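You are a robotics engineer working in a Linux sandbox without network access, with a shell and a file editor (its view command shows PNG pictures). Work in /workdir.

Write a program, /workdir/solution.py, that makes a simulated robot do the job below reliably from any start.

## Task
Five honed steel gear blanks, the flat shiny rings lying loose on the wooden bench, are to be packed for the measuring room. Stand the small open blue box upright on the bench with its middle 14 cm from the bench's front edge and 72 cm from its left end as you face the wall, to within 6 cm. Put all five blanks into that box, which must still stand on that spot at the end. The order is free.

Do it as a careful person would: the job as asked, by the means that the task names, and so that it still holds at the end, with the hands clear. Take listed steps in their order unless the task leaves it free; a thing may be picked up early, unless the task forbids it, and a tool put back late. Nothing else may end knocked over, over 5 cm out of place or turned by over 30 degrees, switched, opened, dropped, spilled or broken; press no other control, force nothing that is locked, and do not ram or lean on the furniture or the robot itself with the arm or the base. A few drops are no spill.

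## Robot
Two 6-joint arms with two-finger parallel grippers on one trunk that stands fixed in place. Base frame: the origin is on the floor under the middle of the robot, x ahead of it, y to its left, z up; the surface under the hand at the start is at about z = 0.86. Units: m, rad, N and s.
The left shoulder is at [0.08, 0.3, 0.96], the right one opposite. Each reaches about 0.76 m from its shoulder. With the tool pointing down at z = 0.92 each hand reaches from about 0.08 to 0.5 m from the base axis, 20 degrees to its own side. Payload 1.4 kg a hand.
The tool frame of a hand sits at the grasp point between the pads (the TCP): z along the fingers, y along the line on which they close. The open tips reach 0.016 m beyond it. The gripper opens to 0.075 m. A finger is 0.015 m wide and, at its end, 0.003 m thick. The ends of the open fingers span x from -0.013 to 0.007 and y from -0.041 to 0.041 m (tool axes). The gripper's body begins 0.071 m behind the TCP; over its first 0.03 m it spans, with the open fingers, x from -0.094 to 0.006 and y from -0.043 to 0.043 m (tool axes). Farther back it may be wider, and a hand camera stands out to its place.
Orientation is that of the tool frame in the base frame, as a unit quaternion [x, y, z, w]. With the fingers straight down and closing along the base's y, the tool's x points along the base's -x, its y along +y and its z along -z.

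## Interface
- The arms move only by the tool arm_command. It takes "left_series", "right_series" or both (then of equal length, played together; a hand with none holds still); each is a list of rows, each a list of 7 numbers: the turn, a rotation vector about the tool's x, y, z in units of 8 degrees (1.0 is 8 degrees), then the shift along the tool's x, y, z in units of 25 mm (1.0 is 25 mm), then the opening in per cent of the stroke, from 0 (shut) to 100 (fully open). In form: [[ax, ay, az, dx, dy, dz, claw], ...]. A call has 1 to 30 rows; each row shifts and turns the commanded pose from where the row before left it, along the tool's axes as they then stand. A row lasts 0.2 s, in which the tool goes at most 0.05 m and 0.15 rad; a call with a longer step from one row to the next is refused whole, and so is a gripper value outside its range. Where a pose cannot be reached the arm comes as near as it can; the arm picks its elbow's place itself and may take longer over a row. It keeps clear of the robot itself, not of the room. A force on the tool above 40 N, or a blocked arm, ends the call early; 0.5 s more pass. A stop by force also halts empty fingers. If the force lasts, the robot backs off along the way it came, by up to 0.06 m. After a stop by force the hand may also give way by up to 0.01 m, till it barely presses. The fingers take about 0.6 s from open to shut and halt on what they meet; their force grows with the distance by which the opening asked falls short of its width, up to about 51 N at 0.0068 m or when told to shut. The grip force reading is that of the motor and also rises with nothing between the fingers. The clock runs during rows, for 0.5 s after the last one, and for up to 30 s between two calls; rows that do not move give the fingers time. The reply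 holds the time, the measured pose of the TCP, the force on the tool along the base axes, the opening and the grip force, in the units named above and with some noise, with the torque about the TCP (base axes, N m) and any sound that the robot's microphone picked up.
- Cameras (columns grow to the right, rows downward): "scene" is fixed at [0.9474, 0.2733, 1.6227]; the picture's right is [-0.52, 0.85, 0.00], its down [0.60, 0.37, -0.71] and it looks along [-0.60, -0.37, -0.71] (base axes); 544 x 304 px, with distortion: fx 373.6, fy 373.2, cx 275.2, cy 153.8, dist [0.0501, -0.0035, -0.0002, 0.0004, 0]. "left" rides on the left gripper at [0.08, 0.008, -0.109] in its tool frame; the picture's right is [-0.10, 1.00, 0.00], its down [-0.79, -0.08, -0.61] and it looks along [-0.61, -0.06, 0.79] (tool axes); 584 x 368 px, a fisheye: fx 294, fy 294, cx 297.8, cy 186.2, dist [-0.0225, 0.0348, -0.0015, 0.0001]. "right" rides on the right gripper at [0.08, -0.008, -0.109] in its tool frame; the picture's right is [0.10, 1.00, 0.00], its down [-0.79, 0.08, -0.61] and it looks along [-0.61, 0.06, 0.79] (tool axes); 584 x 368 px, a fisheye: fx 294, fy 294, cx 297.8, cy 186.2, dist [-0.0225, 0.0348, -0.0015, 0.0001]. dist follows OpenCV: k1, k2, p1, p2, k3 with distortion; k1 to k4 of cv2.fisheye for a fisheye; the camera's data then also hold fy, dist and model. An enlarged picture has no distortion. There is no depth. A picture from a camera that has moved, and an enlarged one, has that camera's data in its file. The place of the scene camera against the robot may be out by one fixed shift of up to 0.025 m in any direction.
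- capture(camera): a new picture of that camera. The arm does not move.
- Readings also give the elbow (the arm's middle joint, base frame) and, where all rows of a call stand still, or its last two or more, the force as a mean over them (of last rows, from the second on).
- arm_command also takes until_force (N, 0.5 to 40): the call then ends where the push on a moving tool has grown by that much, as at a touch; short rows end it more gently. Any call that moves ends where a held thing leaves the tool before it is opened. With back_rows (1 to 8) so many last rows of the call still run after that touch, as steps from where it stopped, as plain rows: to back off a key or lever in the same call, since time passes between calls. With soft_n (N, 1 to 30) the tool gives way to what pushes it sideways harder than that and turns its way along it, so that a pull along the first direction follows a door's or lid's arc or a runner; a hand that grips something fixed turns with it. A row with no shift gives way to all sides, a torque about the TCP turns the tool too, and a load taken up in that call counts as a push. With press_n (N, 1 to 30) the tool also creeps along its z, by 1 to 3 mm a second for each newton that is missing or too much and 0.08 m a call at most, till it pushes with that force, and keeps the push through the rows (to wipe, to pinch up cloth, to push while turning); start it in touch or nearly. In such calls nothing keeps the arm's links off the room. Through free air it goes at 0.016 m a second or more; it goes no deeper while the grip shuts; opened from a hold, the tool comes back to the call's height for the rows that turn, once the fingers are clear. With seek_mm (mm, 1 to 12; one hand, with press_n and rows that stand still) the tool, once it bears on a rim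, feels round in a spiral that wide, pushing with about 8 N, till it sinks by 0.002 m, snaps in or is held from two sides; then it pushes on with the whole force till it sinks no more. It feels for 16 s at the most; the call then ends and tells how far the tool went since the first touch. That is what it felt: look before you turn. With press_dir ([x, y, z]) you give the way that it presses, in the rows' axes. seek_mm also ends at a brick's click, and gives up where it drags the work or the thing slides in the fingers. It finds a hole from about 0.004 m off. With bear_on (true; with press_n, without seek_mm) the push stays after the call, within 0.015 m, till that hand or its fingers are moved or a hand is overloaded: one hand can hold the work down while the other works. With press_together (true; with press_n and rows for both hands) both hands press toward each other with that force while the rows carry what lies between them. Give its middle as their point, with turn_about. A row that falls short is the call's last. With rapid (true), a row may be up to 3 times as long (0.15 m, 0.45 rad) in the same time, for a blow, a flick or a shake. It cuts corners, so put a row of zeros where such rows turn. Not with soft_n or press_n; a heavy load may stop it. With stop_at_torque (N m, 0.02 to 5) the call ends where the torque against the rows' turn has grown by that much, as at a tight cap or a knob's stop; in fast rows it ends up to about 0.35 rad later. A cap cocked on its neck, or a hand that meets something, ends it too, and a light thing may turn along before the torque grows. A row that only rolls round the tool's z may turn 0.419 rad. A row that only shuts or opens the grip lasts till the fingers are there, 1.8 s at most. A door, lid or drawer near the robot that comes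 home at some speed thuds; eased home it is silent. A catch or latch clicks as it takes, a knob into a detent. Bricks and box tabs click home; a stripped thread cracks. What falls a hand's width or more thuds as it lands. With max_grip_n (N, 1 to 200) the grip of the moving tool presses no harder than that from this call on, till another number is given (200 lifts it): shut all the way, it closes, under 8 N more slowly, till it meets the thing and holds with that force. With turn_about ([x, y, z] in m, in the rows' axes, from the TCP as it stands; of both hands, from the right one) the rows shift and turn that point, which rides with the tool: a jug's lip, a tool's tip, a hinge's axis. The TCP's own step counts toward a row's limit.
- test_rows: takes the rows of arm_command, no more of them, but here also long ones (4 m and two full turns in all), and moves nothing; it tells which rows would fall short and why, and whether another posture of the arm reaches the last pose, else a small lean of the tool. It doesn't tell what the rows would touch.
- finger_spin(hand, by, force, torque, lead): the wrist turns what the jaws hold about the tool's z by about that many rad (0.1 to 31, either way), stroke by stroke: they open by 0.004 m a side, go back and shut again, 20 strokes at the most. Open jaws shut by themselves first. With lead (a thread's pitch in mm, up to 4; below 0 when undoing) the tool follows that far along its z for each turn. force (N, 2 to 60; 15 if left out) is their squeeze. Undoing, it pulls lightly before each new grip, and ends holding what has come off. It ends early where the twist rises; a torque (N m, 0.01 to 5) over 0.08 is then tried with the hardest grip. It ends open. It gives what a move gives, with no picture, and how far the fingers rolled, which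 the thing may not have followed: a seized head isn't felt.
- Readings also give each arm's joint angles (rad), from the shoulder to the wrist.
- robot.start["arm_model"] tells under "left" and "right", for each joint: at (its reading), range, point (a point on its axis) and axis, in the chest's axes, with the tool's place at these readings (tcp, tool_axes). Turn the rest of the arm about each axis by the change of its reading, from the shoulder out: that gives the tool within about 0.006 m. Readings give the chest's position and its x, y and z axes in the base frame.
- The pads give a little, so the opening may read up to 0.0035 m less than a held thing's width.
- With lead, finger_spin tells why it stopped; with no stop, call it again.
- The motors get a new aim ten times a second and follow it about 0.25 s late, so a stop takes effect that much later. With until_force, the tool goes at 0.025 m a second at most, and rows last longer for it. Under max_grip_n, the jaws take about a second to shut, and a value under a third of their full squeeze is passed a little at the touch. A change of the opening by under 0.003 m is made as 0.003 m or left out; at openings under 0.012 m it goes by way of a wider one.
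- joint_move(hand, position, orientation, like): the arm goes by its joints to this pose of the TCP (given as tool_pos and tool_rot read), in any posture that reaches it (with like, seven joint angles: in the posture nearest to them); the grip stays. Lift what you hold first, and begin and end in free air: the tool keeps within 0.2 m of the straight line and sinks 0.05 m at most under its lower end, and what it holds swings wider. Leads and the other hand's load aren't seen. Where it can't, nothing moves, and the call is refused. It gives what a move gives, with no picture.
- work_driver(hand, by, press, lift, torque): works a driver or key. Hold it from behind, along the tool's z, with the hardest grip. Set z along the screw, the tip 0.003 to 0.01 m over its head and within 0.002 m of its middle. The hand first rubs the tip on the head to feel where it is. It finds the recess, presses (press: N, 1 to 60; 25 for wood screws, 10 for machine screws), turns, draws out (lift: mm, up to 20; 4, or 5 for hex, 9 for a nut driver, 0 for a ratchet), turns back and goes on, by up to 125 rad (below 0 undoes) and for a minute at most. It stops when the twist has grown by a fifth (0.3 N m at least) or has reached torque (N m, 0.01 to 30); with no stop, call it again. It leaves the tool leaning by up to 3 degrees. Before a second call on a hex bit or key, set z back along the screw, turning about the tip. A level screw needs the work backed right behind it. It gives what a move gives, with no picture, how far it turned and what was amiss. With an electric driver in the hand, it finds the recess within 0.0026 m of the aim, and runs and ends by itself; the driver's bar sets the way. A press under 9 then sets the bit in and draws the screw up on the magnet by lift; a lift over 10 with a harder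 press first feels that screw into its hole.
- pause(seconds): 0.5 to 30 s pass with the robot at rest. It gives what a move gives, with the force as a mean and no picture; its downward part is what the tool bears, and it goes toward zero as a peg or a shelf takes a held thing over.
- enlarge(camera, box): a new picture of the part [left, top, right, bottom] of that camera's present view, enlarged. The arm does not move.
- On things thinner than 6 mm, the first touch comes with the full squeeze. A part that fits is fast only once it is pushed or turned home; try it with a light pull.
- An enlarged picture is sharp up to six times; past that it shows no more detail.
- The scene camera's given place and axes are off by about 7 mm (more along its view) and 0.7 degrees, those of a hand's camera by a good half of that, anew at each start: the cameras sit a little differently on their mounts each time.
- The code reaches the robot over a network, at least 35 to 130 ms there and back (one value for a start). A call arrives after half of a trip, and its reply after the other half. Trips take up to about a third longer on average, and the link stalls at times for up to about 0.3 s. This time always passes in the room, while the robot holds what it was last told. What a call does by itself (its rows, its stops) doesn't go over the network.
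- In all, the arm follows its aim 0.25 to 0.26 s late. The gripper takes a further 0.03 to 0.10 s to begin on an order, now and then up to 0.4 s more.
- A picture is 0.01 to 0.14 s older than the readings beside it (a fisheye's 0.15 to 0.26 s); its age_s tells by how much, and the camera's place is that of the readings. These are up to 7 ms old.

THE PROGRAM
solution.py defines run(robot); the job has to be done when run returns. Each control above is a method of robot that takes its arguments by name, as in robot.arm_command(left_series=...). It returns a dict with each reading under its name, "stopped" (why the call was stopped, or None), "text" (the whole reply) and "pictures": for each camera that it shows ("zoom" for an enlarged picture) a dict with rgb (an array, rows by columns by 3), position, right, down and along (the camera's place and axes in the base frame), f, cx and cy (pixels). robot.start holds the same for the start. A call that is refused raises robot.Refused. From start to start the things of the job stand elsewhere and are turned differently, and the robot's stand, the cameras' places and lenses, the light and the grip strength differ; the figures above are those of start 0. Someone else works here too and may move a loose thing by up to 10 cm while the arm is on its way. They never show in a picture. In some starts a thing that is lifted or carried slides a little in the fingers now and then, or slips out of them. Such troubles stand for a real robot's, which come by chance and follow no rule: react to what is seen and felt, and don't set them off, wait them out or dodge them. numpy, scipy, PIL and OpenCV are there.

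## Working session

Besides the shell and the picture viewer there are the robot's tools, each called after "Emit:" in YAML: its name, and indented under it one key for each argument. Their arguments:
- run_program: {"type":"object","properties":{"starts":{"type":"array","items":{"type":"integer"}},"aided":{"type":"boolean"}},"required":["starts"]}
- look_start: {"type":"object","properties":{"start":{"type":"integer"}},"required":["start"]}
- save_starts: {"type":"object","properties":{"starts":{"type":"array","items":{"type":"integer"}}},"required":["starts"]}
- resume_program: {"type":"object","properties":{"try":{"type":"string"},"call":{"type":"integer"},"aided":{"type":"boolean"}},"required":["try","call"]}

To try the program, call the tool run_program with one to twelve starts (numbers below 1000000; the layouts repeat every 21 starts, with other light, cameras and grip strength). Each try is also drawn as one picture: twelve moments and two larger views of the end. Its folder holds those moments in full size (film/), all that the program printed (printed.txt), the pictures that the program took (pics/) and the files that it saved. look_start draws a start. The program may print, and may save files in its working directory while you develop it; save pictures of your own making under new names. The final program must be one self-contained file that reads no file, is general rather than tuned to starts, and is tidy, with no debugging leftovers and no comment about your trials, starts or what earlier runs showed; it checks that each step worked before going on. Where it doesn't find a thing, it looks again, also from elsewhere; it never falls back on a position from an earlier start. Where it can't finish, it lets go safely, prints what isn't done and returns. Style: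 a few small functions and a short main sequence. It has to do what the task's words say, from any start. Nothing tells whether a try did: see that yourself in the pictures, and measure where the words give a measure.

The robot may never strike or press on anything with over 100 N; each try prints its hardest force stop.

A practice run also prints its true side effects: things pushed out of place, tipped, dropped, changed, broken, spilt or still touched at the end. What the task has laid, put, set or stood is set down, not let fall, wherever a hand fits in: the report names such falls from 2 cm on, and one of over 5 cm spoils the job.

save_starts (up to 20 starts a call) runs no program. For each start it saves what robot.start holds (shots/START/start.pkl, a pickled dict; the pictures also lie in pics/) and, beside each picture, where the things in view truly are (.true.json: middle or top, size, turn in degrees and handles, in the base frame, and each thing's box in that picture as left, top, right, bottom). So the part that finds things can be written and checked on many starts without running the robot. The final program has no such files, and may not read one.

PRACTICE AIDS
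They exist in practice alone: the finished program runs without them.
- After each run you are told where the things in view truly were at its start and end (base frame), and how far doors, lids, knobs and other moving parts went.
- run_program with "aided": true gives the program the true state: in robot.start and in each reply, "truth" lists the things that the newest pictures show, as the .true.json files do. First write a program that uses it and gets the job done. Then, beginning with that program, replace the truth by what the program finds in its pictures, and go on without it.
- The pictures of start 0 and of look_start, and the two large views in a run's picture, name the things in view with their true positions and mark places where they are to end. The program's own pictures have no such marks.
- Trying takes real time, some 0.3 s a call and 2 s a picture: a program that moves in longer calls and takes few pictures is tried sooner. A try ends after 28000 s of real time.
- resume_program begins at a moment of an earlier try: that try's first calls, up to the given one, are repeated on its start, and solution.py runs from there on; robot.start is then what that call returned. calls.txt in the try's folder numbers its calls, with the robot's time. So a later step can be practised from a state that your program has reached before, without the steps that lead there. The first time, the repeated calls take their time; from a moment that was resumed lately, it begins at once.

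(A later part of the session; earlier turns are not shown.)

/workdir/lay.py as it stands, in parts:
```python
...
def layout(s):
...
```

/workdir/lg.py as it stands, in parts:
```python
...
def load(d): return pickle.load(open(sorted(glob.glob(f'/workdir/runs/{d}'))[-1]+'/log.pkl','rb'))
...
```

```bash
cd /workdir; cat src/p2_arm.py; cat src/p9_dev.py
```

```text
# ---------------------------------------------------------------- an arm

class Arm:
    """One arm. Its pose is the reading, corrected by what its camera has shown."""

    def __init__(self, robot, side):
        self.robot, self.side, self.sign = robot, side, 1 if side == 'left' else -1
        model, chest = robot.start['arm_model'][side], np.array(robot.start['chest position'])
        self.home, self.axes, self.pivots, limits = (
            np.array(model[key], float)[JOINTS] for key in ('at', 'axis', 'point', 'range'))
        self.pivots += chest
        self.at_home = frame(model['tcp'] + chest, Rotation.from_matrix(np.transpose(model['tool_axes'])).as_rotvec())
        self.low, self.high = (limits + (0.105, -0.105)).T
        self.low[2] = 0.3
        self.lean, self.rise, self.claw = np.eye(4), 0.0, 100
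        self.take(robot.start)
        self.aim, self.way = self.joints, np.zeros(6)
        self.camera = apply(inv(self.reading), robot.start['pictures'][side]['position'])
        self.size = robot.start['pictures'][side]['rgb'].shape[1::-1]

    @property
    def pose(self):
        return shifted(self.reading @ self.lean, z=self.rise)

    def as_read(self, pose):
        return shifted(pose, z=-self.rise) @ inv(self.lean)

    def take(self, reply):
        self.reading = frame(reply[self.side + '_tool_pos'],
                             Rotation.from_quat(reply[self.side + '_tool_rot']).as_rotvec())
        self.joints = self.solve(self.reading, np.array(reply[self.side + '_joint angles'])[JOINTS], 0.2)
        self.opening = reply[self.side + '_grip_width']

    def bearing(self, place):
        return np.arctan2(place[1] - self.pivots[0, 1], place[0] - self.pivots[0, 0])

    def forward(self, joints):
        """The tool's pose at these joint angles, and its Jacobian."""
        pose, pivots, axes = np.eye(4), [], []
        for pivot, axis, angle in zip(self.pivots, self.axes, joints - self.home):
            pivots.append(apply(pose, pivot))
            axes.append(pose[:3, :3] @ axis)
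            turn = frame(turn=axis * angle)
            turn[:3, 3] = pivot - turn[:3, :3] @ pivot
            pose = pose @ turn
        pose = pose @ self.at_home
        return pose, np.c_[np.cross(axes, pose[:3, 3] - pivots), axes].T

    def solve(self, pose, joints, spare=0.0):
        """Joint angles for a read pose. Where it is out of reach, the hand leans rather than fall short."""
        low, high, weight = self.low - spare, self.high + spare, np.repeat((1, 0.03), 3)
        for _ in range(40):
            now, slopes = self.forward(joints)
            error = np.r_[pose[:3, 3] - now[:3, 3], cv2.Rodrigues(pose[:3, :3] @ now[:3, :3].T)[0][:, 0]] * weight
            slopes = slopes * weight[:, None]
            for _ in range(3):
                step = np.linalg.solve(slopes.T @ slopes + 1e-5 * np.eye(6), slopes.T @ error)
                slopes = slopes * np.where(step < 0, joints > low, joints < high)
            joints = np.clip(joints + step / max(1, abs(step).max() / 0.3), low, high)
            if abs(step).max() < 2e-4:
                break
        return joints

    def nearest(self, pose):
        """The pose that the hand would take when sent to this one."""
        joints = self.solve(self.as_read(pose), self.home)
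        return shifted(self.forward(joints)[0] @ self.lean, z=self.rise)

    def follow(self, path):
        """Pass through these joint angles, aiming ahead of each by the joints' play and present load."""
        load, aims = self.aim - self.joints - PLAY * self.way, []
        for last, joints in zip([self.joints] + path, path + path[-1:]):
            self.way = np.clip(self.way + (joints - last) / 0.001, -1, 1)
            aims.append(joints + load + PLAY * self.way)
        self.aim_at(aims)

    def relax(self):
        """Stop pressing on whatever bears the hand."""
        self.way = np.zeros(6)
        self.aim_at([(self.aim + self.joints) / 2, self.joints])

    def aim_at(self, aims):
        poses = [self.forward(joints)[0] for joints in [self.aim] + aims]
        steps = [inv(a) @ b for a, b in zip(poses, poses[1:])]
        rows = [[*turn_of(step) / np.radians(8), *step[:3, 3] / 0.025, self.claw] for step in steps]
        self.aim = aims[-1]
        for first in range(0, len(rows), 30):
            self.send(rows[first:first + 30])

    def send(self, rows):
        reply = self.robot.arm_command(**{self.side + '_series': np.array(rows).tolist()})
        self.take(reply)
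        if reply['stopped'] or 'out of reach' in reply['text']:
            self.aim, self.way = self.joints, np.zeros(6)
        if reply['stopped']:
            raise Failed(f"the {self.side} arm stopped: {reply['stopped']}")

    def move(self, goal, pace=0.035, within=0.006):
        """Go straight to goal, by at most pace a row, and make up a miss of more than within."""
        start, goal = self.reading, self.as_read(goal)
        shift, turn = goal[:3, 3] - start[:3, 3], turn_of(inv(start) @ goal)
        count = int(1.6 * max(np.linalg.norm(shift) / pace, np.linalg.norm(turn) / 0.11)) + 2
        path = [self.joints]
        for share in (1 - np.cos(np.linspace(0, np.pi, count + 1)[1:])) / 2:
            path.append(self.solve(shifted(start, *share * shift) @ frame(turn=share * turn), path[-1]))
        self.follow(path[1:])
        before = np.inf
        while within < (miss := np.linalg.norm((self.forward(path[-1])[0] - self.reading)[:3, 3])) < 0.7 * before:
            self.follow(path[-1:])
            before = miss

    def lower(self, goal):
        """Go down over goal in short stages until something bears the hand; returns how far above goal that is."""
        while self.pose[2, 3] > goal[2, 3] - 0.04:
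            height = self.pose[2, 3]
            self.move(at_height(goal, height - 0.014), pace=0.012, within=np.inf)
            if height - self.pose[2, 3] < 0.005:
                break
        return self.pose[2, 3] - goal[2, 3]

    def travel(self, goal):
        """Go to goal by way of a height at which the hand clears all that stands on the bench."""
        if self.pose[2, 3] < CLEAR - 0.01:
            self.move(at_height(self.pose, CLEAR))
        if goal[2, 3] < CLEAR:
            self.move(at_height(goal, CLEAR))
        self.move(goal)

    def park(self):
        self.travel(tool((0.3, 0.33 * self.sign, 1.08), -0.15 * self.sign, np.radians(34)))

    def grip(self, opening):
        self.claw = 100 * min(opening / STROKE, 1)
        self.send([[0, 0, 0, 0, 0, 0, self.claw]] * 3)

    def look(self, part=None):
        """A view from the hand's camera, whole or of an enlarged part."""
        if part:
            box = [int(share * size) for share, size in zip(part, 2 * self.size)]
            view = View(self.robot.enlarge(camera=self.side, box=box)['pictures']['zoom'])
        else:
            view = View(self.robot.capture(camera=self.side)['pictures'][self.side])
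        view.pose = self.pose @ inv(self.reading) @ view.pose
        view.pose[:3, 3] = apply(self.pose, self.camera)
        for side in (1, -1):
            view.hide(apply(self.pose, finger_points(self.opening, side)))
        return view

    def calibrate(self):
        """Find the camera's true seat on the hand from where the open fingertips show."""
        views = []
        for y in (0.36, 0.43):
            self.travel(tool((0.42, y * self.sign, 1.0), 0, np.radians(10)))
            views.append(self.look(TIPS))
        seen = find_tips(views, self.pose, self.opening)
        tips = np.array([(FINGER_NEAR, side * (self.opening / 2 + 0.0016), FINGER_Z[-1]) for side in (1, -1)])
        fit = least_squares(lambda shift: (views[-1].pixels(apply(self.pose, tips - shift)) - seen).ravel(), np.zeros(3))
        if np.linalg.norm(fit.x) > 0.02 or abs(fit.fun).max() > 6:
            raise Failed(f'the {self.side} fingertips do not show clearly')
        self.camera = self.camera + fit.x

    def level_by(self, thing, height):
        """Correct the hand's lean and height by a thing that stands level at this height; returns its pose."""
        in_hand = inv(self.pose) @ thing
        self.lean = self.lean @ frame(turn=np.cross(thing[:3, 2], (0, 0, 1)) @ self.pose[:3, :3])
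        thing = self.pose @ in_hand
        self.rise += height - thing[2, 3]
        return frame((*thing[:2, 3], height), (0, 0, yaw_of(thing)))


# ================================================================ development logging
import pickle, time, traceback
np.set_printoptions(precision=4, suppress=True, linewidth=200)
LOG, DEPTH, NOW = [], [0], {}


def _short(x):
    if isinstance(x, Arm):
        return x.side
    if isinstance(x, np.ndarray) and x.shape == (4, 4):
        if x[2, 2] < 0:
            return '<%.4f %.4f %.4f y%.1f t%.1f r%.1f>' % (*x[:3, 3], np.degrees(yaw_of(x)), np.degrees(tilt_of(x)), np.degrees(np.arcsin(x[2, 1])))
        return '[%.4f %.4f %.4f y%.1f n%.1f,%.1f]' % (*x[:3, 3], np.degrees(yaw_of(x)), *np.degrees(x[:2, 2]))
    if isinstance(x, (list, tuple)):
        return '(' + ', '.join(map(_short, x)) + ')'
    if isinstance(x, float):
        return '%.4f' % x
    if isinstance(x, (int, np.ndarray, str, type(None), bool)):
        return str(x)
    return '.'


def _say(*a):
    with open('trace.txt', 'a') as f:
        print('%6.1f #%d' % (NOW.get('time', 0), NOW.get('calls', 0)), '  ' * DEPTH[0], *a, file=f)


def _trace(owner, name, after=None, enter=False):
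    f = owner[name] if isinstance(owner, dict) else getattr(owner, name)

    def g(*a, **k):
        if enter:
            _say('>', name, _short(a))
        DEPTH[0] += 1
        try:
            r = f(*a, **k)
        except Failed as e:
            DEPTH[0] -= 1
            _say('FAILED', name, e)
            raise
        DEPTH[0] -= 1
        _say(name, after(r, *a) if after else _short(r))
        return r
    owner.__setitem__(name, g) if isinstance(owner, dict) else setattr(owner, name, g)


class _Spy:
    def __init__(self, robot):
        self._r, self.start, self.Refused = robot, robot.start, robot.Refused

    def __getattr__(self, name):
        def call(**k):
            r = getattr(self._r, name)(**k)
            NOW['calls'] = NOW.get('calls', 0) + 1
            NOW.update({k: v for k, v in r.items() if k not in ('pictures',) and v is not None})
            if r.get('pictures'):
                NOW['pic'] = list(r['pictures'].values())[0]
                if k.get('camera') == 'scene':
                    LOG.append(dict(tag='scene', side='scene', pic=NOW['pic'], truth=r.get('truth')))
            if r.get('stopped') or 'out of reach' in r['text'] or 'sound' in r['text'].lower() or 'heard' in r['text'].lower():
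                _say('TEXT', ' | '.join(l for l in r['text'].split('\n') if not l.startswith(('left_', 'right_', 'chest'))))
            return r
        return call


def _looked(view, arm, part=None):
    stack = [f.name for f in traceback.extract_stack() if f.name not in ('g', '_looked', '<listcomp>', '<lambda>')]
    LOG.append(dict(tag=stack[-1], side=arm.side, pic=NOW['pic'], cam=view.pose.copy(), hand=arm.pose, reading=arm.reading, opening=arm.opening,
                    truth=NOW.pop('truth', None), part=part, call=NOW['calls']))
    return 'L%d %s' % (len(LOG) - 1, part and 'zoom')


def _moved(r, arm, goal, *a):
    p = arm.pose
    return '%s %s miss %s %.1f F%s w%.4f' % (arm.side, _short(goal), ((p - goal)[:3, 3] * 1000).round(1), np.degrees(angle_between(p, goal)),
                                           NOW[arm.side + '_contact_force'], arm.opening)


_trace(Arm, 'look', _looked)
_trace(Arm, 'move', _moved)
_trace(Arm, 'lower')
_trace(Arm, 'relax', lambda r, arm: _short(arm.pose))
_trace(Arm, 'grip', lambda r, arm, w: 'w%.4f f%.1f' % (arm.opening, NOW[arm.side + '_finger_force']))
_trace(Arm, 'calibrate', lambda r, arm: 'CAL %s %s' % (arm.side, arm.camera - (0.08, 0.008 * arm.sign, -0.109)))
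_trace(Arm, 'level_by', lambda r, arm, t, h: '%s lean %s rise %.4f' % (_short(t), np.degrees(turn_of(arm.lean)).round(1), arm.rise))
for _n in 'find_corner find_spot plan_pick plan_box survey set_down find_box'.split():
    if _n in globals():
        _trace(globals(), _n)
_trace(globals(), 'sight_held', lambda r, arm, h: 'in hand %s world %s' % (r[:3, 3], _short(arm.pose @ r)))
for _n in 'carry_box pick_blank stack_blank inspect_box'.split():
    if _n in globals():
        _trace(globals(), _n, enter=True)


def _record(name, kind):
    f = globals()[name]

    def g(view, *a, **k):
        r = f(view, *a, **k)
        if r is not None and LOG:
            LOG[-1].setdefault('fits', []).append((kind, r))
        return r
    globals()[name] = g


_record('find_box', 'box')
_record('fit_blank', 'blank')
_send, JLOG = Arm.send, []


def _logged_send(arm, rows):
    aim, way, before = arm.aim.copy(), arm.way.copy(), arm.joints.copy()
    try:
        _send(arm, rows)
    finally:
        JLOG.append(dict(side=arm.side, call=NOW['calls'], aim=aim, way=way, before=before, joints=arm.joints.copy(), rows=np.array(rows),
                         claw=arm.claw, opening=arm.opening, raw=NOW[arm.side + '_joint angles'], force=NOW[arm.side + '_contact_force'], text=NOW['text']))


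Arm.send = _logged_send
_run = run


def run(robot):
    t = time.time()
    try:
        _run(_Spy(robot))
    except Exception:
        print(traceback.format_exc()[-600:])
    finally:
        print('time', NOW.get('time'), 'calls', NOW.get('calls'), 'pictures', len(LOG))
        pickle.dump(LOG, open('log.pkl', 'wb'))
        pickle.dump(JLOG, open('joints.pkl', 'wb'))
```

```bash
cd /workdir; cat src/p3_job.py; cat tr.sh; cat lg.py; cat lay.py
```

```text
# ---------------------------------------------------------------- choosing a grasp

def tilt_of(pose):
    """How far the fingers lean toward the side that faces away from the camera."""
    return np.arctan2(-pose[2, 0], -pose[2, 2])


def skew_of(box):
    """The box's turn from standing with its long sides along the bench."""
    return (yaw_of(box) + np.pi / 2) % np.pi - np.pi / 2


def hand_points(opening):
    body = itertools.product((-0.094, -0.045, 0.006), (-0.05, 0, 0.05), (-0.071,))
    camera = CAMERA + 0.022 * np.array(list(itertools.product((-1, 0, 1), repeat=3)))
    return np.vstack([finger_points(opening, 1), finger_points(opening, -1), list(body), camera])


def gap_to_box(points, box):
    local = abs(apply(inv(box), points) - (0, 0, BOX_HEIGHT / 2)) - (*BOX_HALF, BOX_HEIGHT / 2)
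    return (np.linalg.norm(np.maximum(local, 0), axis=1) + np.minimum(local.max(1), 0)).min()


def gap_to_blanks(points, blanks):
    return min((np.maximum(np.linalg.norm(points[:, :2] - blank[:2, 3], axis=1) - RADIUS,
                           points[:, 2] - blank[2, 3]).min() for blank in blanks), default=1.0)


def box_gap(box, blanks):
    return min((gap_to_box([blank[:3, 3]], box) - RADIUS for blank in blanks), default=1.0)


def shortfall(arm, pose):
    """How badly the arm misses this pose (rad, with 1 cm counting as 0.1)."""
    got = arm.nearest(pose)
    return angle_between(got, pose) + 10 * np.linalg.norm(got[:3, 3] - pose[:3, 3])


def blank_grasp(blank, yaw, tilt, side):
    """One finger in the bore and the other outside the rim on this side, the tips just off the bench."""
    height = FINGER_NEAR * np.sin(tilt) + FINGER_Z[-1] * np.cos(tilt) + 0.001 - THICK
    return frame(blank[:3, 3], (0, 0, yaw)) @ tool((-0.005, side * 0.0265, height), 0, tilt)


def box_grasp(box, yaw, tilt, side):
    """The fingers astride the middle of the wall that runs along the yaw on this side."""
    quarters = round((yaw - yaw_of(box)) / (np.pi / 2))
    across = BOX_HALF[1 - quarters % 2] - BOX_WALL / 2
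    height = BOX_HEIGHT - min(0.024, 0.035 / np.tan(tilt)) + FINGER_NEAR * np.sin(tilt) + FINGER_Z[-1] * np.cos(tilt)
    return box @ frame(turn=(0, 0, quarters * np.pi / 2)) @ tool((-0.005, side * across, height), 0, tilt)


def stack_pose(box, level, held, side):
    """The hand's pose, with a blank held so, to lay it on the stack, and the steepest tilt that fits there.

    The blank lies off the middle to leave room for the outer finger."""
    depth = BOX_HEIGHT - BOX_WALL - level * THICK
    steepest = np.arctan(0.04 / max(depth, 0.04))
    pose = frame(box[:3, 3], (0, 0, skew_of(box))) @ tool((0, -side * (0.0175 - 0.0022 * level), BOX_WALL + (level + 1) * THICK),
                                                 0, min(tilt_of(inv(held)), steepest))
    return pose @ frame(-held[:3, 3]), steepest


def stacking_cost(arm, box, level, tilt, side):
    held = inv(blank_grasp(np.eye(4), 0, tilt, side))
    pose, steepest = stack_pose(box, level, held, side)
    got = arm.nearest(pose)
    return (10 * max(tilt_of(got) - steepest, 0) + 2 * np.arccos(min((got @ held)[2, 2], 1))
            + 50 * np.linalg.norm(got[:3, 3] - pose[:3, 3]) + shortfall(arm, at_height(pose, CLEAR)) / 2)


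def picking_cost(arm, blank, grasp, box, blanks):
    pose = blank_grasp(blank, *grasp)
    points = apply(pose, hand_points(BLANK_OPENING))
    gap = min(gap_to_box(points, box), gap_to_blanks(points, [b for b in blanks if b is not blank]))
    return (10 * shortfall(arm, pose) + shortfall(arm, shifted(pose, z=0.04)) + 40 * max(0.02 - gap, 0)
            + abs(grasp[0] - arm.bearing(blank[:, 3]) / 2) / 4 + abs(grasp[1] - np.radians(24)) / 2)


def plan_pick(arms, wanted, box, blanks, laying_cost):
    """The easiest of the wanted blanks to pick and to lay: (cost, arm, blank, (yaw, tilt, side))."""
    plans = []
    for arm, tilt, side in itertools.product(arms, np.radians((22, 27, 32, 38, 45)), (1, -1)):
        cost = laying_cost(arm, tilt, side)
        for blank in (b for b in wanted if b[1, 3] * arm.sign > -0.12):
            for yaw in arm.bearing(blank[:, 3]) / 2 + np.array((-0.8, -0.4, 0, 0.4, 0.8)):
                grasp = (yaw, tilt, side)
                plans.append((cost + picking_cost(arm, blank, grasp, box, blanks), arm, blank, grasp))
    return min(plans, key=lambda plan: plan[0])


def plan_box(arms, box, place, blanks):
    """How to take the box to this place, turned as squarely as one grasp allows: (arm, grasp, its new yaw)."""
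    plans = []
    for arm, quarters, side, tilt in itertools.product(arms, range(4), (1, -1), np.radians((32, 40, 48, 55, 62))):
        yaw = (yaw_of(box) + quarters * np.pi / 2 + np.pi) % (2 * np.pi) - np.pi
        if abs(yaw) > 1.5:
            continue
        pose = box_grasp(box, yaw, tilt, side)
        cost = 10 * shortfall(arm, pose) + 2 * shortfall(arm, shifted(pose, z=0.045)) + tilt / 4
        square = -skew_of(box)
        for turn in square - np.sign(square) * np.array((0, 0.4, 0.8, np.pi)):
            end = frame((*place, BENCH), (0, 0, yaw_of(box) + turn)) @ inv(box) @ pose
            swing = max(abs(yaw - arm.bearing(box[:, 3])), abs(yaw + turn - arm.bearing(place)))
            gap = min(gap_to_blanks(apply(p, hand_points(BOX_OPENING)), blanks) for p in (pose, end))
            plans.append((cost + 10 * shortfall(arm, end) + 2 * abs(np.sin(turn - square)) + 40 * max(0.01 - gap, 0)
                          + swing / 4 + 5 * max(swing - 1.1, 0), arm, (yaw, tilt, side), yaw_of(box) + turn))
    return min(plans, key=lambda plan: plan[0])[1:]


# ---------------------------------------------------------------- looking

def find_spot(arm):
    """The box's spot, measured from the bench's front left corner with the left hand's camera."""
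    x, y = 0.32, 0.46
    for _ in range(5):
        arm.travel(tool((x, y, 1.02), 0.15, np.radians(15)))
        front, end = find_corner(arm.look())
        if end is not None and end - y < 0.18:
            return np.array([front + FROM_FRONT, end - FROM_LEFT])
        x, y = front, min(y + 0.12 if end is None else end - 0.12, 0.75)
    raise Failed("the bench's left end is not to be seen")


def blanks_in(views, front):
    """The blanks that these views show, each as seen from nearest."""
    sightings, blanks = [], []
    for view in views:
        fits = (fit_blank(view, frame((x, y, BENCH + THICK))) for x, y in find_blanks(view, front))
        sightings += [(distance(fit, view.pose), fit) for fit in fits if fit is not None]
    for _, blank in sorted(sightings, key=lambda sighting: sighting[0]):
        if all(distance(blank, other) > 1.6 * RADIUS for other in blanks):
            blanks.append(blank)
    return blanks


def survey(arms, front, expected):
    """The loose blanks, roughly; looks from elsewhere until as many show as expected."""
    for arm in arms:
        arm.park()
    views = [arm.look() for arm in arms]
    for (x, y, yaw), arm in itertools.product(((0.38, 0.2, -0.3), (0.36, 0.36, 0.4), (0.5, 0.18, 0.0)), arms):
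        if len(blanks_in(views, front)) >= expected:
            break
        arm.travel(tool((x, y * arm.sign, 1.05), yaw * arm.sign, np.radians(33)))
        views.append(arm.look())
        arm.park()
    return [frame((*blank[:2, 3], BENCH + THICK)) for blank in blanks_in(views, front)]


def sight_blank(arm, guess, front, leeway=0.02):
    """The blank at guess as the hand's camera shows it now."""
    for part in (CLOSE, None):
        for blank in blanks_in([arm.look(part)], front):
            if distance(blank, guess) < leeway:
                return arm.level_by(blank, BENCH + THICK)
    raise Failed('a blank is no longer where it was seen')


def sight_box(arm, guess, leeway=0.025):
    """The box at guess as the hand's camera shows it now."""
    for part in (None, WIDE):
        box = find_box(arm.look(part), 0.06, guess)
        if box is not None and distance(box, guess) < leeway:
            return arm.level_by(box, BENCH)
    raise Failed('the box is no longer where it was seen')


def sight_held(arm, held):
    """How the blank now sits in the fingers."""
    if arm.opening < 0.015:
        raise Failed('a blank slipped out of the fingers')
    blank = fit_blank(arm.look(CLOSE), arm.pose @ held)
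    return held if blank is None else inv(arm.pose) @ blank


def face(arm, place, yaw):
    """Bring the camera to where it has all of the box in view, if that stands at this place."""
    arm.travel(frame((*place[:2], BENCH), (0, 0, yaw)) @ tool((-0.1, 0, 0.15), 0, np.radians(33)))


def inspect_box(robot, arms, guess):
    """Find the box, and look at it closely with the nearer hand: (that arm, the box)."""
    rough = find_box(View(robot.capture(camera='scene')['pictures']['scene']), 0.02)
    for place in [pose[:2, 3] for pose in (rough, guess) if pose is not None] + [(0.6, -0.1), (0.6, 0.1)]:
        arm = max(arms, key=lambda arm: arm.sign * place[1])
        face(arm, place, arm.bearing(place))
        box = find_box(arm.look(), 0.08)
        if box is not None:
            face(arm, box[:, 3], arm.bearing(box[:, 3]))
            return arm, sight_box(arm, box, 0.04)
        arm.park()
    raise Failed('the box is not to be seen standing upright')


# ---------------------------------------------------------------- handling

def close_in(arm, thing, sight, grasp_of, above):
    """Bring the open hand over a thing, look until it is right above it, go down and grip. Returns the thing."""
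    for _ in range(5):
        arm.move(shifted(grasp_of(thing), z=above), pace=0.025, within=0.003)
        thing = sight(thing)
        goal = grasp_of(thing)
        if np.linalg.norm((shifted(goal, z=above) - arm.pose)[:3, 3]) < 0.006:
            arm.move(goal, pace=0.012, within=0.0015)
            if np.linalg.norm((goal - arm.pose)[:3, 3]) > 0.006:
                raise Failed('the fingers came down on something')
            arm.grip(0)
            return thing
    raise Failed('the hand does not settle over its aim')


def release(arm):
    arm.relax()
    arm.grip(arm.opening + 0.009)
    arm.move(at_height(arm.pose, CLEAR), pace=0.015)


def carry_box(arm, box, grasp, place, yaw):
    arm.claw = 100 * BOX_OPENING / STROKE
    face(arm, box[:, 3], grasp[0])
    seen = sight_box(arm, box, 0.04)
    yaw += np.pi * round((yaw_of(seen) - yaw_of(box)) / np.pi)
    arm.move(at_height(box_grasp(seen, *grasp), CLEAR))
    box = close_in(arm, seen, lambda guess: sight_box(arm, guess), lambda seen: box_grasp(seen, *grasp), 0.045)
    yaw += np.pi * round((yaw_of(box) - yaw_of(seen)) / np.pi)
    start = arm.pose
    end = frame((*place, BENCH), (0, 0, yaw)) @ inv(box) @ start
    arm.move(shifted(start, z=0.03), pace=0.015)
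    arm.move(shifted(start, x=(end[0, 3] - start[0, 3]) / 3, z=0.03), pace=0.025)
    arm.move(shifted(end, z=0.03), pace=0.025, within=0.004)
    arm.lower(end)
    release(arm)


def pick_blank(arm, blank, grasp, front):
    """Grip and lift a blank; returns its pose in the hand."""
    arm.claw = 100 * BLANK_OPENING / STROKE
    arm.travel(at_height(blank_grasp(blank, *grasp), CLEAR))
    blank = sight_blank(arm, blank, front, 0.04)
    blank = close_in(arm, blank, lambda guess: sight_blank(arm, guess, front),
                     lambda seen: blank_grasp(seen, *grasp), 0.03)
    if not 0.022 < arm.opening < 0.036:
        raise Failed('the fingers did not close on a blank')
    held = inv(arm.pose) @ blank
    arm.move(shifted(arm.pose, z=0.03), pace=0.012)
    return sight_held(arm, held)


def stack_blank(arm, held, side, box, level):
    """Carry the held blank low to the box, lift it over the rim and lay it on the stack. Returns the box."""
    goal = stack_pose(box, level, held, side)[0]
    away = (arm.pose @ held)[:2, 3] - box[:2, 3]
    if np.linalg.norm(away) > 0.19:
        arm.move(at_height(shifted(goal, *0.17 * away / np.linalg.norm(away)), arm.pose[2, 3]), pace=0.025)
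    arm.move(at_height(arm.pose, CLEAR), pace=0.02)
    arm.move(at_height(shifted(goal, x=-0.05), CLEAR), pace=0.025)
    for _ in range(8):
        box, held = sight_box(arm, box, 0.04), sight_held(arm, held)
        goal = stack_pose(box, level, held, side)[0]
        if distance(arm.pose, goal) < 0.004 and arm.lower(goal) < 0.018:
            release(arm)
            return box
        arm.move(at_height(arm.pose, CLEAR - 0.008), pace=0.02)
        arm.move(at_height(goal, CLEAR - 0.008), pace=0.02, within=0.002)
    raise Failed('a blank does not go into the box')


# ---------------------------------------------------------------- the job

class Job:
    def __init__(self, robot):
        self.robot, self.arms = robot, [Arm(robot, 'left'), Arm(robot, 'right')]
        self.spot = self.front = self.box = None
        self.packed, self.box_stands = 0, False

    def get_bearings(self):
        for arm in self.arms:
            arm.calibrate()
        self.arms[1].park()
        self.spot = find_spot(self.arms[0])
        self.front = self.spot[0] - FROM_FRONT
        self.arms[0].park()

    def stand_box(self):
        """Check the box, and take it to its spot if it is not there."""
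        arm, self.box = inspect_box(self.robot, self.arms, self.box)
        self.box_stands = np.linalg.norm(self.box[:2, 3] - self.spot) < 0.035 and abs(skew_of(self.box)) < 0.15
        if self.box_stands:
            return
        face(arm, self.spot, arm.bearing(self.spot))
        blanks = blanks_in([arm.look()], self.front)
        arm.park()
        shifts = [s for s in itertools.product(np.arange(-0.02, 0.021, 0.005), repeat=2) if np.hypot(*s) < 0.021]
        place = min(self.spot + shifts, key=lambda p: np.linalg.norm(p - self.spot)
                    + 3 * max(0.025 - box_gap(frame((*p, BENCH)), blanks), 0))
        arm, grasp, yaw = plan_box(self.arms, self.box, place, blanks)
        carry_box(arm, self.box, grasp, place, yaw)
        arm.park()

    def pack_blank(self):
        blanks = survey(self.arms, self.front, BLANKS - self.packed)
        if not blanks:
            raise Failed('no further blank is to be seen')
        _, arm, blank, grasp = plan_pick(self.arms, blanks, self.box, blanks,
                                         lambda arm, tilt, side: stacking_cost(arm, self.box, self.packed, tilt, side))
        held = pick_blank(arm, blank, grasp, self.front)
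        self.box = stack_blank(arm, held, grasp[2], self.box, self.packed)
        self.packed += 1

    def let_go(self):
        for arm in self.arms:
            if arm.claw == 0:
                if arm.opening > 0.015:
                    arm.lower(at_height(arm.pose, BENCH + 0.017))
                release(arm)
            arm.park()
        self.box_stands = False


def run(robot):
    job = Job(robot)
    job.get_bearings()
    for _ in range(14):
        try:
            if not job.box_stands:
                job.stand_box()
            elif job.packed < BLANKS:
                job.pack_blank()
            else:
                break
        except Failed as trouble:
            print(trouble)
            job.let_go()
    for arm in job.arms:
        arm.park()
    arm, box = inspect_box(robot, job.arms, job.box)
    arm.move(tool((box[0, 3] + 0.02, box[1, 3], 1.0), 0, np.radians(20)))
    arm.look(), arm.look(WIDE)
    arm.park()
#!/bin/sh
# usage: tr.sh run from to   (calls range)
awk -v a=$2 -v b=$3 '{n=substr($2,2)+0; if(n>=a && n<=b) print}' /workdir/runs/$1/trace.txt | grep -v -E "find_box|${4:-XXXX}" | sed -E 's/^ *[0-9.]+ //; s/  +/ /g; s/ F\[[^]]*\]//; s/0\.([0-9]{3})[0-9]/.\1/g; s/(move|left|right) (left|right) /\1 /' | cut -c1-170
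from core import *
import pickle,sys,glob
np.set_printoptions(precision=4,suppress=True,linewidth=190)
def load(d): return pickle.load(open(sorted(glob.glob(f'/workdir/runs/{d}'))[-1]+'/log.pkl','rb'))
def view(l):
    v=View(l['pic'])
    if 'cam' in l:
        v.pose=l['cam']
        for s in(-1,1): v.hide(apply(l['hand'],finger_points(l['opening'],s)))
    return v
def draw(im,v,pose,kind,col=(0,255,0)):
    pts=(box_outline if kind=='box' else blank_outline)(apply(inv(pose),v.pose[:3,3]))[0]
    for p in v.pixels(apply(pose,pts)):
        if np.all(abs(p)<3000): cv2.circle(im,tuple(np.round(p*16).astype(int)),14,col,-1,cv2.LINE_AA,4)
def image(l,fits=None,label='',mask=False):
    im=l['pic']['rgb'][:,:,::-1].copy();v=view(l)
    if mask: im[v.hidden>0]//=2
    for k,p in (l.get('fits',[]) if fits is None else fits): draw(im,v,p,k)
    if l['side']!='scene': im=im[::-1,::-1].copy()
    cv2.putText(im,label,(5,20),0,0.7,(0,255,255),2)
    return im
def sheet(ims,nc=4,W=480,out='viz/a.png'):
    ims=[cv2.resize(im,None,fx=W/im.shape[1],fy=W/im.shape[1],interpolation=cv2.INTER_AREA) for im in ims];rows=[]
    for i in range(0,len(ims),nc):
        r=ims[i:i+nc];o=np.zeros((max(x.shape[0] for x in r),W*nc,3),np.uint8)
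        for k,x in enumerate(r):o[:x.shape[0],k*W:k*W+x.shape[1]]=x
        rows.append(o)
    cv2.imwrite(out,np.vstack(rows))
if __name__=='__main__':
    L=load(sys.argv[1]);idx=[]
    for a in sys.argv[2].split(','):
        if a[0].isdigit(): idx+=list(range(int(a.split('-')[0]),int(a.split('-')[-1])+1))
        else: idx+=[i for i,l in enumerate(L) if l['tag']==a]
    sheet([image(L[i],label=f"L{i} {L[i]['tag']}") for i in idx if i<len(L)],*map(int,sys.argv[3:]))
import json,numpy as np
def layout(s):
    th={}
    for k in range(s%21,40,21):
      for c in ['scene','left','right']:
        for t in json.load(open(f'/workdir/shots/{k}/pics/000_{c}.true.json'))['things']:
            th[(t['name'],tuple(t.get('centre',t.get('top',[0]))))]=t
    T=list(th.values())
    top=[t['top'] for t in T if 'bench top' in t['name']]
    top=top[0] if top else [0.79,-0.13,0.86]
    box=[t for t in T if t['name']=='sample box'][0]
    return dict(goal=np.array([top[0]-0.26,top[1]+0.08]),box=np.array(box['centre'][:2]),yaw=(box['yaw']+90)%180-90,rings=np.array([t['centre'][:2] for t in T if 'blank' in t['name']]),trays=np.array([t['centre'][:2] for t in T if 'tray' in t['name']]))
```

```bash
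cd /workdir; ls runs; ls runs/*/joints.pkl; python - <<'E'
import pickle,numpy as np
s=pickle.load(open('shots/0/start.pkl','rb'))
for k in ('left','right'):
    m=s['arm_model'][k]
    for kk,v in m.items(): print(k,kk,v)
E
```

```text
003_start8
004_start7
005_start1
005_start11
005_start13
005_start26
006_start17
006_start18
006_start33
006_start35
007_start2
008_start2
009_start13
009_start8
runs/009_start13/joints.pkl
runs/009_start8/joints.pkl
left at [-0.00175, 0.46496, 0.0, 1.62787, 1.04737, 1.57743, -0.00541]
left range [[-2.58309, 3.01942], [-1.53589, 2.05949], [0.0, 0.0], [0.03491, 3.05433], [-1.53589, 1.53589], [0.03491, 3.10669], [-2.05949, 2.05949]]
left point [[0.06, 0.3, -0.0409], [0.08, 0.3, 0.0], [0.08, 0.3, 0.0], [0.1984, 0.3002, 0.236], [0.4407, 0.3006, 0.1658], [0.4803, 0.3007, 0.0919], [0.4408, 0.3009, 0.0565]]
left axis [[0.0, 0.0, -1.0], [-0.0017, 1.0, 0.0], [0.0, 0.0, 0.0], [-0.0017, 1.0, 0.0], [-0.0017, 1.0, 0.0], [1.0, 0.0017, 0.0014], [-0.0014, -0.0067, 1.0]]
left slides [False, False, False, False, False, False, False]
left tcp [0.397, 0.3019, -0.0745]
left tool_axes [[-1.0, 0.0038, -0.0014], [0.0038, 1.0, 0.0067], [0.0014, 0.0067, -1.0]]
right at [0.00506, 0.13893, 0.0, 2.06455, 0.93235, 1.56364, -0.00384]
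right range [[-2.58309, 3.01942], [-1.53589, 2.05949], [0.0, 0.0], [0.03491, 3.05433], [-1.53589, 1.53589], [0.03491, 3.10669], [-2.05949, 2.05949]]
right point [[0.06, -0.3, -0.0409], [0.08, -0.2999, 0.0], [0.08, -0.2999, 0.0], [0.1166, -0.2997, 0.2615], [0.3496, -0.2985, 0.165], [0.3895, -0.2983, 0.0912], [0.3502, -0.2983, 0.0557]]
right axis [[0.0, 0.0, 1.0], [-0.0051, 1.0, 0.0], [0.0, 0.0, 0.0], [-0.0051, 1.0, 0.0], [-0.0051, 1.0, 0.0], [-1.0, -0.0051, -0.0057], [0.0057, 0.0071, -1.0]]
right slides [False, False, False, False, False, False, False]
right tcp [0.307, -0.2977, -0.0756]
right tool_axes [[-0.9999, -0.009, -0.0057], [-0.009, 0.9999, 0.0071], [0.0057, 0.0071, -1.0]]
```

```bash
cd /workdir; python - <<'E'
import pickle,numpy as np,glob
np.set_printoptions(precision=1,suppress=True,linewidth=200)
J=pickle.load(open('runs/009_start13/joints.pkl','rb'))
print(len(J))
for j in J[:75]:
    print(j['side'][0],j['call'],len(j['rows']),'q',np.round(j['joints'],2).tolist(),'moved',((j['joints']-j['before'])*1000).round(0),'aim-q',((j['aim']-j['joints'])*1000).round(0),'way',j['way'].round(1))
E
```

```text
15
l 1 7 q [0.0, 0.43, 1.28, 1.43, 1.58, -0.01] moved [  -0.  -36. -338.  376.    0.   -2.] aim-q [  0.  10. -12.   4.  -0.   2.] way [-0.  1. -1.  1. -0. -0.]
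l 2 5 q [-0.16, 0.38, 1.27, 1.32, 1.55, -0.15] moved [-159.  -45.  -15. -110.  -31. -145.] aim-q [ -5. -14.  -2.  -7.  -8.  -7.] way [-1. -1. -1. -1. -1. -1.]
l 4 6 q [-0.34, 0.45, 1.17, 1.35, 1.51, -0.33] moved [-179.   69. -101.   36.  -35. -176.] aim-q [-3.  8. -4.  2. -5. -7.] way [-1.  1. -1.  1. -1. -1.]
r 6 7 q [0.0, 0.43, 1.29, 1.41, 1.58, -0.01] moved [   1.  -38. -335.  373.    0.    1.] aim-q [ -1.  12. -18.  11.  -0.  -1.] way [ 0.  1. -1.  1.  0. -0.]
r 7 6 q [-0.16, 0.39, 1.27, 1.32, 1.54, -0.16] moved [-165.  -40.  -26.  -94.  -34. -150.] aim-q [ -3. -14.  -4.  -3.  -5.  -5.] way [-1. -1. -1. -1. -1. -1.]
r 9 6 q [-0.33, 0.45, 1.17, 1.36, 1.52, -0.33] moved [-174.   68. -100.   38.  -27. -172.] aim-q [-4.  8. -5.  2. -7. -6.] way [-1.  1. -1.  1. -1. -1.]
r 11 10 q [-0.21, -0.4, 1.8, 1.19, 1.37, -0.3] moved [ 127. -852.  632. -166. -141.   27.] aim-q [ 4. -9.  8. -8. -7.  8.] way [ 1. -1.  1.  1. -1.  1.]
l 12 7 q [-0.55, 0.07, 1.59, 1.25, 1.48, -0.39] moved [-212. -384.  418. -103.  -35.  -58.] aim-q [ -7. -10.   7.  -5. -11.  -9.] way [-1. -1.  1. -1. -1. -1.]
l 14 8 q [-0.66, 0.6, 0.85, 1.43, 1.44, -0.5] moved [-113.  536. -733.  183.  -34. -112.] aim-q [-7.  8. -5.  1. -7. -6.] way [-1.  1. -1.  1. -1. -1.]
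l 16 14 q [-0.2, -0.39, 1.79, 1.17, 1.38, -0.3] moved [ 457. -997.  939. -258.  -63.  202.] aim-q [ -1. -15.  14.  -1.  -0.   4.] way [ 1. -1.  1. -1.  1.  1.]
r 18 17 q [0.4, 0.46, 1.19, 0.89, 1.57, 0.01] moved [ 611.  863. -609. -300.  199.  309.] aim-q [  2.  16. -18.  16.   1.   1.] way [ 1.  1. -1.  1.  1.  1.]
r 20 5 q [0.41, 0.75, 0.74, 1.09, 1.56, -0.0] moved [   5.  283. -452.  195.  -10.  -12.] aim-q [  6.  17. -24.  16.  -2.  -6.] way [ 1.  1. -1.  1. -1. -1.]
r 22 7 q [0.51, 0.27, 1.45, 0.82, 1.58, -0.0] moved [  98. -480.  710. -265.   16.    4.] aim-q [  4. -10.  -3.   0.   5.   5.] way [ 1. -1.  1. -1.  1.  1.]
r 24 16 q [-0.21, -0.42, 1.77, 1.18, 1.36, -0.3] moved [-719. -692.  325.  357. -217. -302.] aim-q [-7. -6. -7.  4. -9. -6.] way [-1. -1. -1.  1. -1. -1.]
r 24 19 q [-0.21, -0.42, 1.77, 1.18, 1.36, -0.3] moved [0. 0. 0. 0. 0. 0.] aim-q [  367.  1422. -1479.   257.  -449. -1126.] way [-1.  1. -1.  1. -1. -1.]
```

```bash
cd /workdir; python - <<'E'
import pickle,numpy as np,glob
np.set_printoptions(precision=1,suppress=True,linewidth=200)
J=pickle.load(open('runs/009_start8/joints.pkl','rb'))
print(len(J))
for j in J[10:70]:
    print(j['side'][0],j['call'],len(j['rows']),'q',np.round(j['joints'],2).tolist(),'moved',((j['joints']-j['before'])*1000).round(0).astype(int).tolist(),'aim-q',((j['aim']-j['joints'])*1000).round(0).astype(int).tolist(),'way',j['way'].round(1).tolist())
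print(J[-3]['text'])
E
./tr.sh 008_start2 296 320
```

```text
14
r 18 3 q [0.23, 0.8, 0.64, 1.13, 1.57, 0.0] moved [-2, 78, -141, 64, 3, 5] aim-q [-2, 10, -4, 3, 5, 4] way [-1.0, 1.0, -1.0, 1.0, 1.0, 1.0]
r 20 12 q [0.42, -0.01, 1.81, 0.8, 1.48, 0.01] moved [185, -807, 1166, -325, -90, 9] aim-q [0, -10, 6, 3, -6, 1] way [1.0, -1.0, 1.0, -1.0, -1.0, 1.0]
r 22 12 q [-0.26, -0.36, 1.79, 1.22, 1.3, -0.32] moved [-675, -348, -23, 415, -185, -327] aim-q [-6, -9, -4, 1, -8, -6] way [-1.0, -1.0, -1.0, 1.0, -1.0, -1.0]
r 22 21 q [-0.26, -0.36, 1.79, 1.22, 1.3, -0.32] moved [0, 0, 0, 0, 0, 0] aim-q [680, 1406, -1489, -34, 755, 1383] way [1.0, 1.0, -1.0, -1.0, 1.0, 1.0]
time: 28.5
left_tool_pos: [0.298, 0.3299, 1.0794]
left_tool_rot: [0.074, 0.954, -0.021, 0.291]
left_contact_force: [1.5, 1.8, 1.5]
left_ft_torque: [0.01, 0.07, -0.04]
left_grip_width: 0.075
left_finger_force: 0.1
left_joint angles: [-0.208, -0.405, 0.0, 1.799, 1.185, 1.374, -0.305]
left_elbow: [-0.0222, 0.283, 1.2029]
right_tool_pos: [0.3791, -0.1427, 0.9994]
right_tool_rot: [-0.206, 0.94, 0.098, 0.253]
right_contact_force: [2.7, 1.1, 1.6]
right_ft_torque: [-0.03, -0.02, 0.01]
right_grip_width: 0.075
right_finger_force: 0.1
right_joint angles: [0.415, -0.01, 0.0, 1.806, 0.803, 1.482, 0.01]
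right_elbow: [0.0759, -0.293, 1.2241]
right joints allow a turn about the tool's z of: [2.094, -2.094]
chest position: [-0.0, -0.0, 0.9599]
chest axes: [[1.0, 0.0, 0.0], [0.0, 1.0, 0.0], [0.0, 0.0, 1.0]]
#297 move <.553 -.168 .878 y8.2 t22.0 r0.0> miss [1.1 1. 3.1] 0.5 w.046
#298 grip w.027 f52.3
#300 move <.554 -.171 .910 y8.0 t22.7 r-0.7> miss [ 0.8 0.4 -1.9] 0.5 w.027
#301 look L89 zoom
#301 sight_held in hand [-.001 .028 .009] world [.556 -.142 .900 y-0.1 n0.5,0.6]
#301 pick_blank <-.001 .028 .009 y7.4 t-22.7 r3.0>
#301 > stack_blank (right, <-.001 .028 .009 y7.4 t-22.7 r3.0>, -1, [.484 .002 .860 y-0.8 n0.0,0.0], 3)
#302 move <.555 -.171 .985 y7.9 t22.3 r-0.6> miss [-0.6 0.4 -4.4] 0.5 w.027
#303 move <.429 -.015 .985 y-0.8 t22.8 r0.0> miss [-3.1 1.2 -1.3] 0.7 w.027
#304 look L90 None
#304 level_by [.481 .019 .862 y1.0 n1.2,0.1] lean [ 1.8 1.4 -0.7] rise -.002
#305 look L91 zoom
#305 sight_held in hand [.003 .025 .007] world [.426 .012 .972 y-8.2 n-5.5,-1.3]
#306 move <.426 -.013 .977 y-0.4 t23.6 r-0.0> miss [-0.6 -0.8 -2.9] 0.3 w.027
#307 move <.485 .004 .977 y1.0 t18.1 r0.0> miss [-0.6 -0.8 -1.5] 4.5 w.027
#308 look L92 None
#308 level_by [.488 .018 .864 y0.8 n0.5,-0.6] lean [ 2.4 1. -1. ] rise -.007
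#309 look L93 zoom
#309 sight_held in hand [.003 .025 .007] world [.483 .030 .963 y-6.6 n-4.1,-3.3]
#310 move <.484 .004 .977 y1.4 t22.3 r1.8> miss [-0.6 -0.8 4.7] 1.0 w.027
#312 move <.490 .002 .977 y0.8 t18.1 r0.0> miss [-1.6 -0.9 -9. ] 4.6 w.027
#313 look L94 None
#313 level_by [.486 .016 .856 y1.0 n0.3,0.3] lean [ 2.1 0.6 -0.9] rise -.003
#314 look L95 zoom
#314 sight_held in hand [.003 .025 .007] world [.487 .027 .964 y-6.4 n-4.0,-4.2]
#315 move <.488 .001 .957 y1.0 t18.1 r0.0> miss [-3.2 -2.3 -2. ] 3.3 w.027
#316 move <.488 .001 .941 y1.0 t18.1 r0.0> miss [-8.9 -6.6 -8.3] 1.3 w.027
#317 move <.488 .001 .919 y1.0 t18.1 r0.0> miss [-12.7 -7.3 0.7] 2.3 w.027
#318 move <.488 .001 .905 y1.0 t18.1 r0.0> miss [-13.7 -10.3 14. ] 7.3 w.027
#318 lower .000
```

```bash
cd /workdir; python - <<'E'
from lay import *
np.set_printoptions(precision=2,suppress=True,linewidth=200)
for s in range(21):
    L=layout(s); print(s,'goal',L['goal'],'box',L['box'],round(L['yaw']),'rings',' '.join('%.2f,%.2f'%tuple(r) for r in L['rings']),'trays',' '.join('%.2f,%.2f'%tuple(r) for r in L['trays']))
E
grep -h "grip " runs/00[5-8]*/trace.txt | awk '{print $4,$5}' | sort | uniq -c | sort -k2 | head -20
```

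```text
0 goal [ 0.43 -0.15] box [ 0.63 -0.11] 7 rings 0.35,0.20 0.51,0.23 0.37,-0.28 0.56,-0.28 0.42,0.02 trays 0.69,0.14 0.69,-0.53
1 goal [ 0.53 -0.05] box [ 0.67 -0.13] 23 rings 0.44,0.26 0.57,0.22 0.47,-0.24 0.57,-0.29 0.50,0.10 trays 0.75,-0.47
2 goal [0.48 0.  ] box [ 0.63 -0.05] -90 rings 0.38,0.27 0.51,0.28 0.40,-0.19 0.51,-0.18 0.44,0.13 trays 0.69,-0.41 0.69,0.26
3 goal [ 0.48 -0.05] box [ 0.68 -0.13] -36 rings 0.37,0.19 0.50,0.22 0.38,-0.22 0.50,-0.26 0.43,0.10 trays 0.68,0.20 0.68,-0.47
4 goal [0.48 0.  ] box [ 0.68 -0.08] -90 rings 0.38,0.19 0.53,0.30 0.38,-0.23 0.53,-0.16 0.49,0.12 trays 0.74,0.22
5 goal [0.48 0.  ] box [ 0.65 -0.05] 11 rings 0.41,0.36 0.56,0.34 0.40,-0.23 0.55,-0.23 0.48,0.14 trays 0.74,0.29 0.74,-0.38
6 goal [ 0.43 -0.05] box [ 0.63 -0.06] 37 rings 0.36,0.28 0.47,0.22 0.33,-0.23 0.52,-0.23 0.41,0.10 trays 0.64,-0.47 0.64,0.20
7 goal [0.53 0.  ] box [ 0.73 -0.06] 88 rings 0.43,0.17 0.60,0.24 0.42,-0.16 0.59,-0.23 0.54,0.12 trays 0.79,0.23 0.79,-0.44
8 goal [ 0.48 -0.1 ] box [ 0.68 -0.16] -42 rings 0.37,0.21 0.51,0.23 0.38,-0.25 0.50,-0.32 0.40,0.07 trays 0.68,0.15 0.68,-0.52
9 goal [0.48 0.  ] box [ 0.69 -0.05] -29 rings 0.37,0.24 0.50,0.28 0.40,-0.28 0.54,-0.18 0.44,0.14 trays 0.68,0.26 0.68,-0.41
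10 goal [ 0.48 -0.05] box [ 0.63 -0.03] -76 rings 0.42,0.31 0.55,0.23 0.45,-0.23 0.60,-0.20 0.48,0.09 trays 0.74,-0.45 0.74,0.23
11 goal [0.48 0.1 ] box [0.68 0.07] -89 rings 0.42,0.34 0.54,0.33 0.38,-0.20 0.55,-0.22 0.49,0.22 trays 0.74,-0.34 0.74,0.33
12 goal [ 0.48 -0.05] box [ 0.69 -0.18] 1 rings 0.44,0.18 0.56,0.16 0.44,-0.37 0.57,-0.41 0.49,0.07 trays 0.74,0.18
13 goal [ 0.53 -0.05] box [ 0.63 -0.06] 68 rings 0.44,0.30 0.59,0.26 0.44,-0.20 0.59,-0.23 0.55,0.11 trays 0.79,0.24 0.79,-0.43
14 goal [0.53 0.05] box [0.64 0.04] 61 rings 0.44,0.30 0.61,0.35 0.48,-0.17 0.60,-0.21 0.57,0.21 trays 0.79,0.34 0.79,-0.33
15 goal [0.53 0.05] box [ 0.67 -0.01] -7 rings 0.44,0.29 0.56,0.32 0.44,-0.27 0.54,-0.14 0.48,0.19 trays 0.75,0.30 0.75,-0.36
16 goal [ 0.48 -0.1 ] box [ 0.67 -0.07] 26 rings 0.38,0.21 0.56,0.22 0.47,-0.28 0.66,-0.24 0.50,0.07 trays 0.74,0.19 0.74,-0.48
17 goal [0.53 0.05] box [ 0.59 -0.05] 18 rings 0.42,0.32 0.54,0.33 0.45,-0.12 0.55,-0.26 0.52,0.19 trays 0.75,-0.36 0.75,0.30
18 goal [0.48 0.  ] box [ 0.58 -0.06] 62 rings 0.39,0.28 0.55,0.29 0.41,-0.29 0.56,-0.30 0.50,0.17 trays 0.74,0.29 0.74,-0.38
19 goal [0.48 0.  ] box [ 0.69 -0.05] -85 rings 0.40,0.28 0.51,0.27 0.40,-0.15 0.50,-0.31 0.45,0.14 trays 0.70,-0.41 0.70,0.26
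20 goal [0.48 0.  ] box [ 0.69 -0.06] -90 rings 0.39,0.27 0.52,0.28 0.43,-0.31 0.50,-0.16 0.46,0.12 trays 0.70,0.26 0.70,-0.41
      1 w0.0022 f51.9
      1 w0.0022 f52.2
      1 w0.0100 f0.0
      1 w0.0100 f0.1
      1 w0.0112 f0.0
      1 w0.0274 f52.3
      1 w0.0278 f52.2
      1 w0.0281 f52.3
      1 w0.0283 f51.9
      1 w0.0283 f52.2
      1 w0.0358 f0.0
      1 w0.0369 f0.1
      1 w0.0374 f0.0
```

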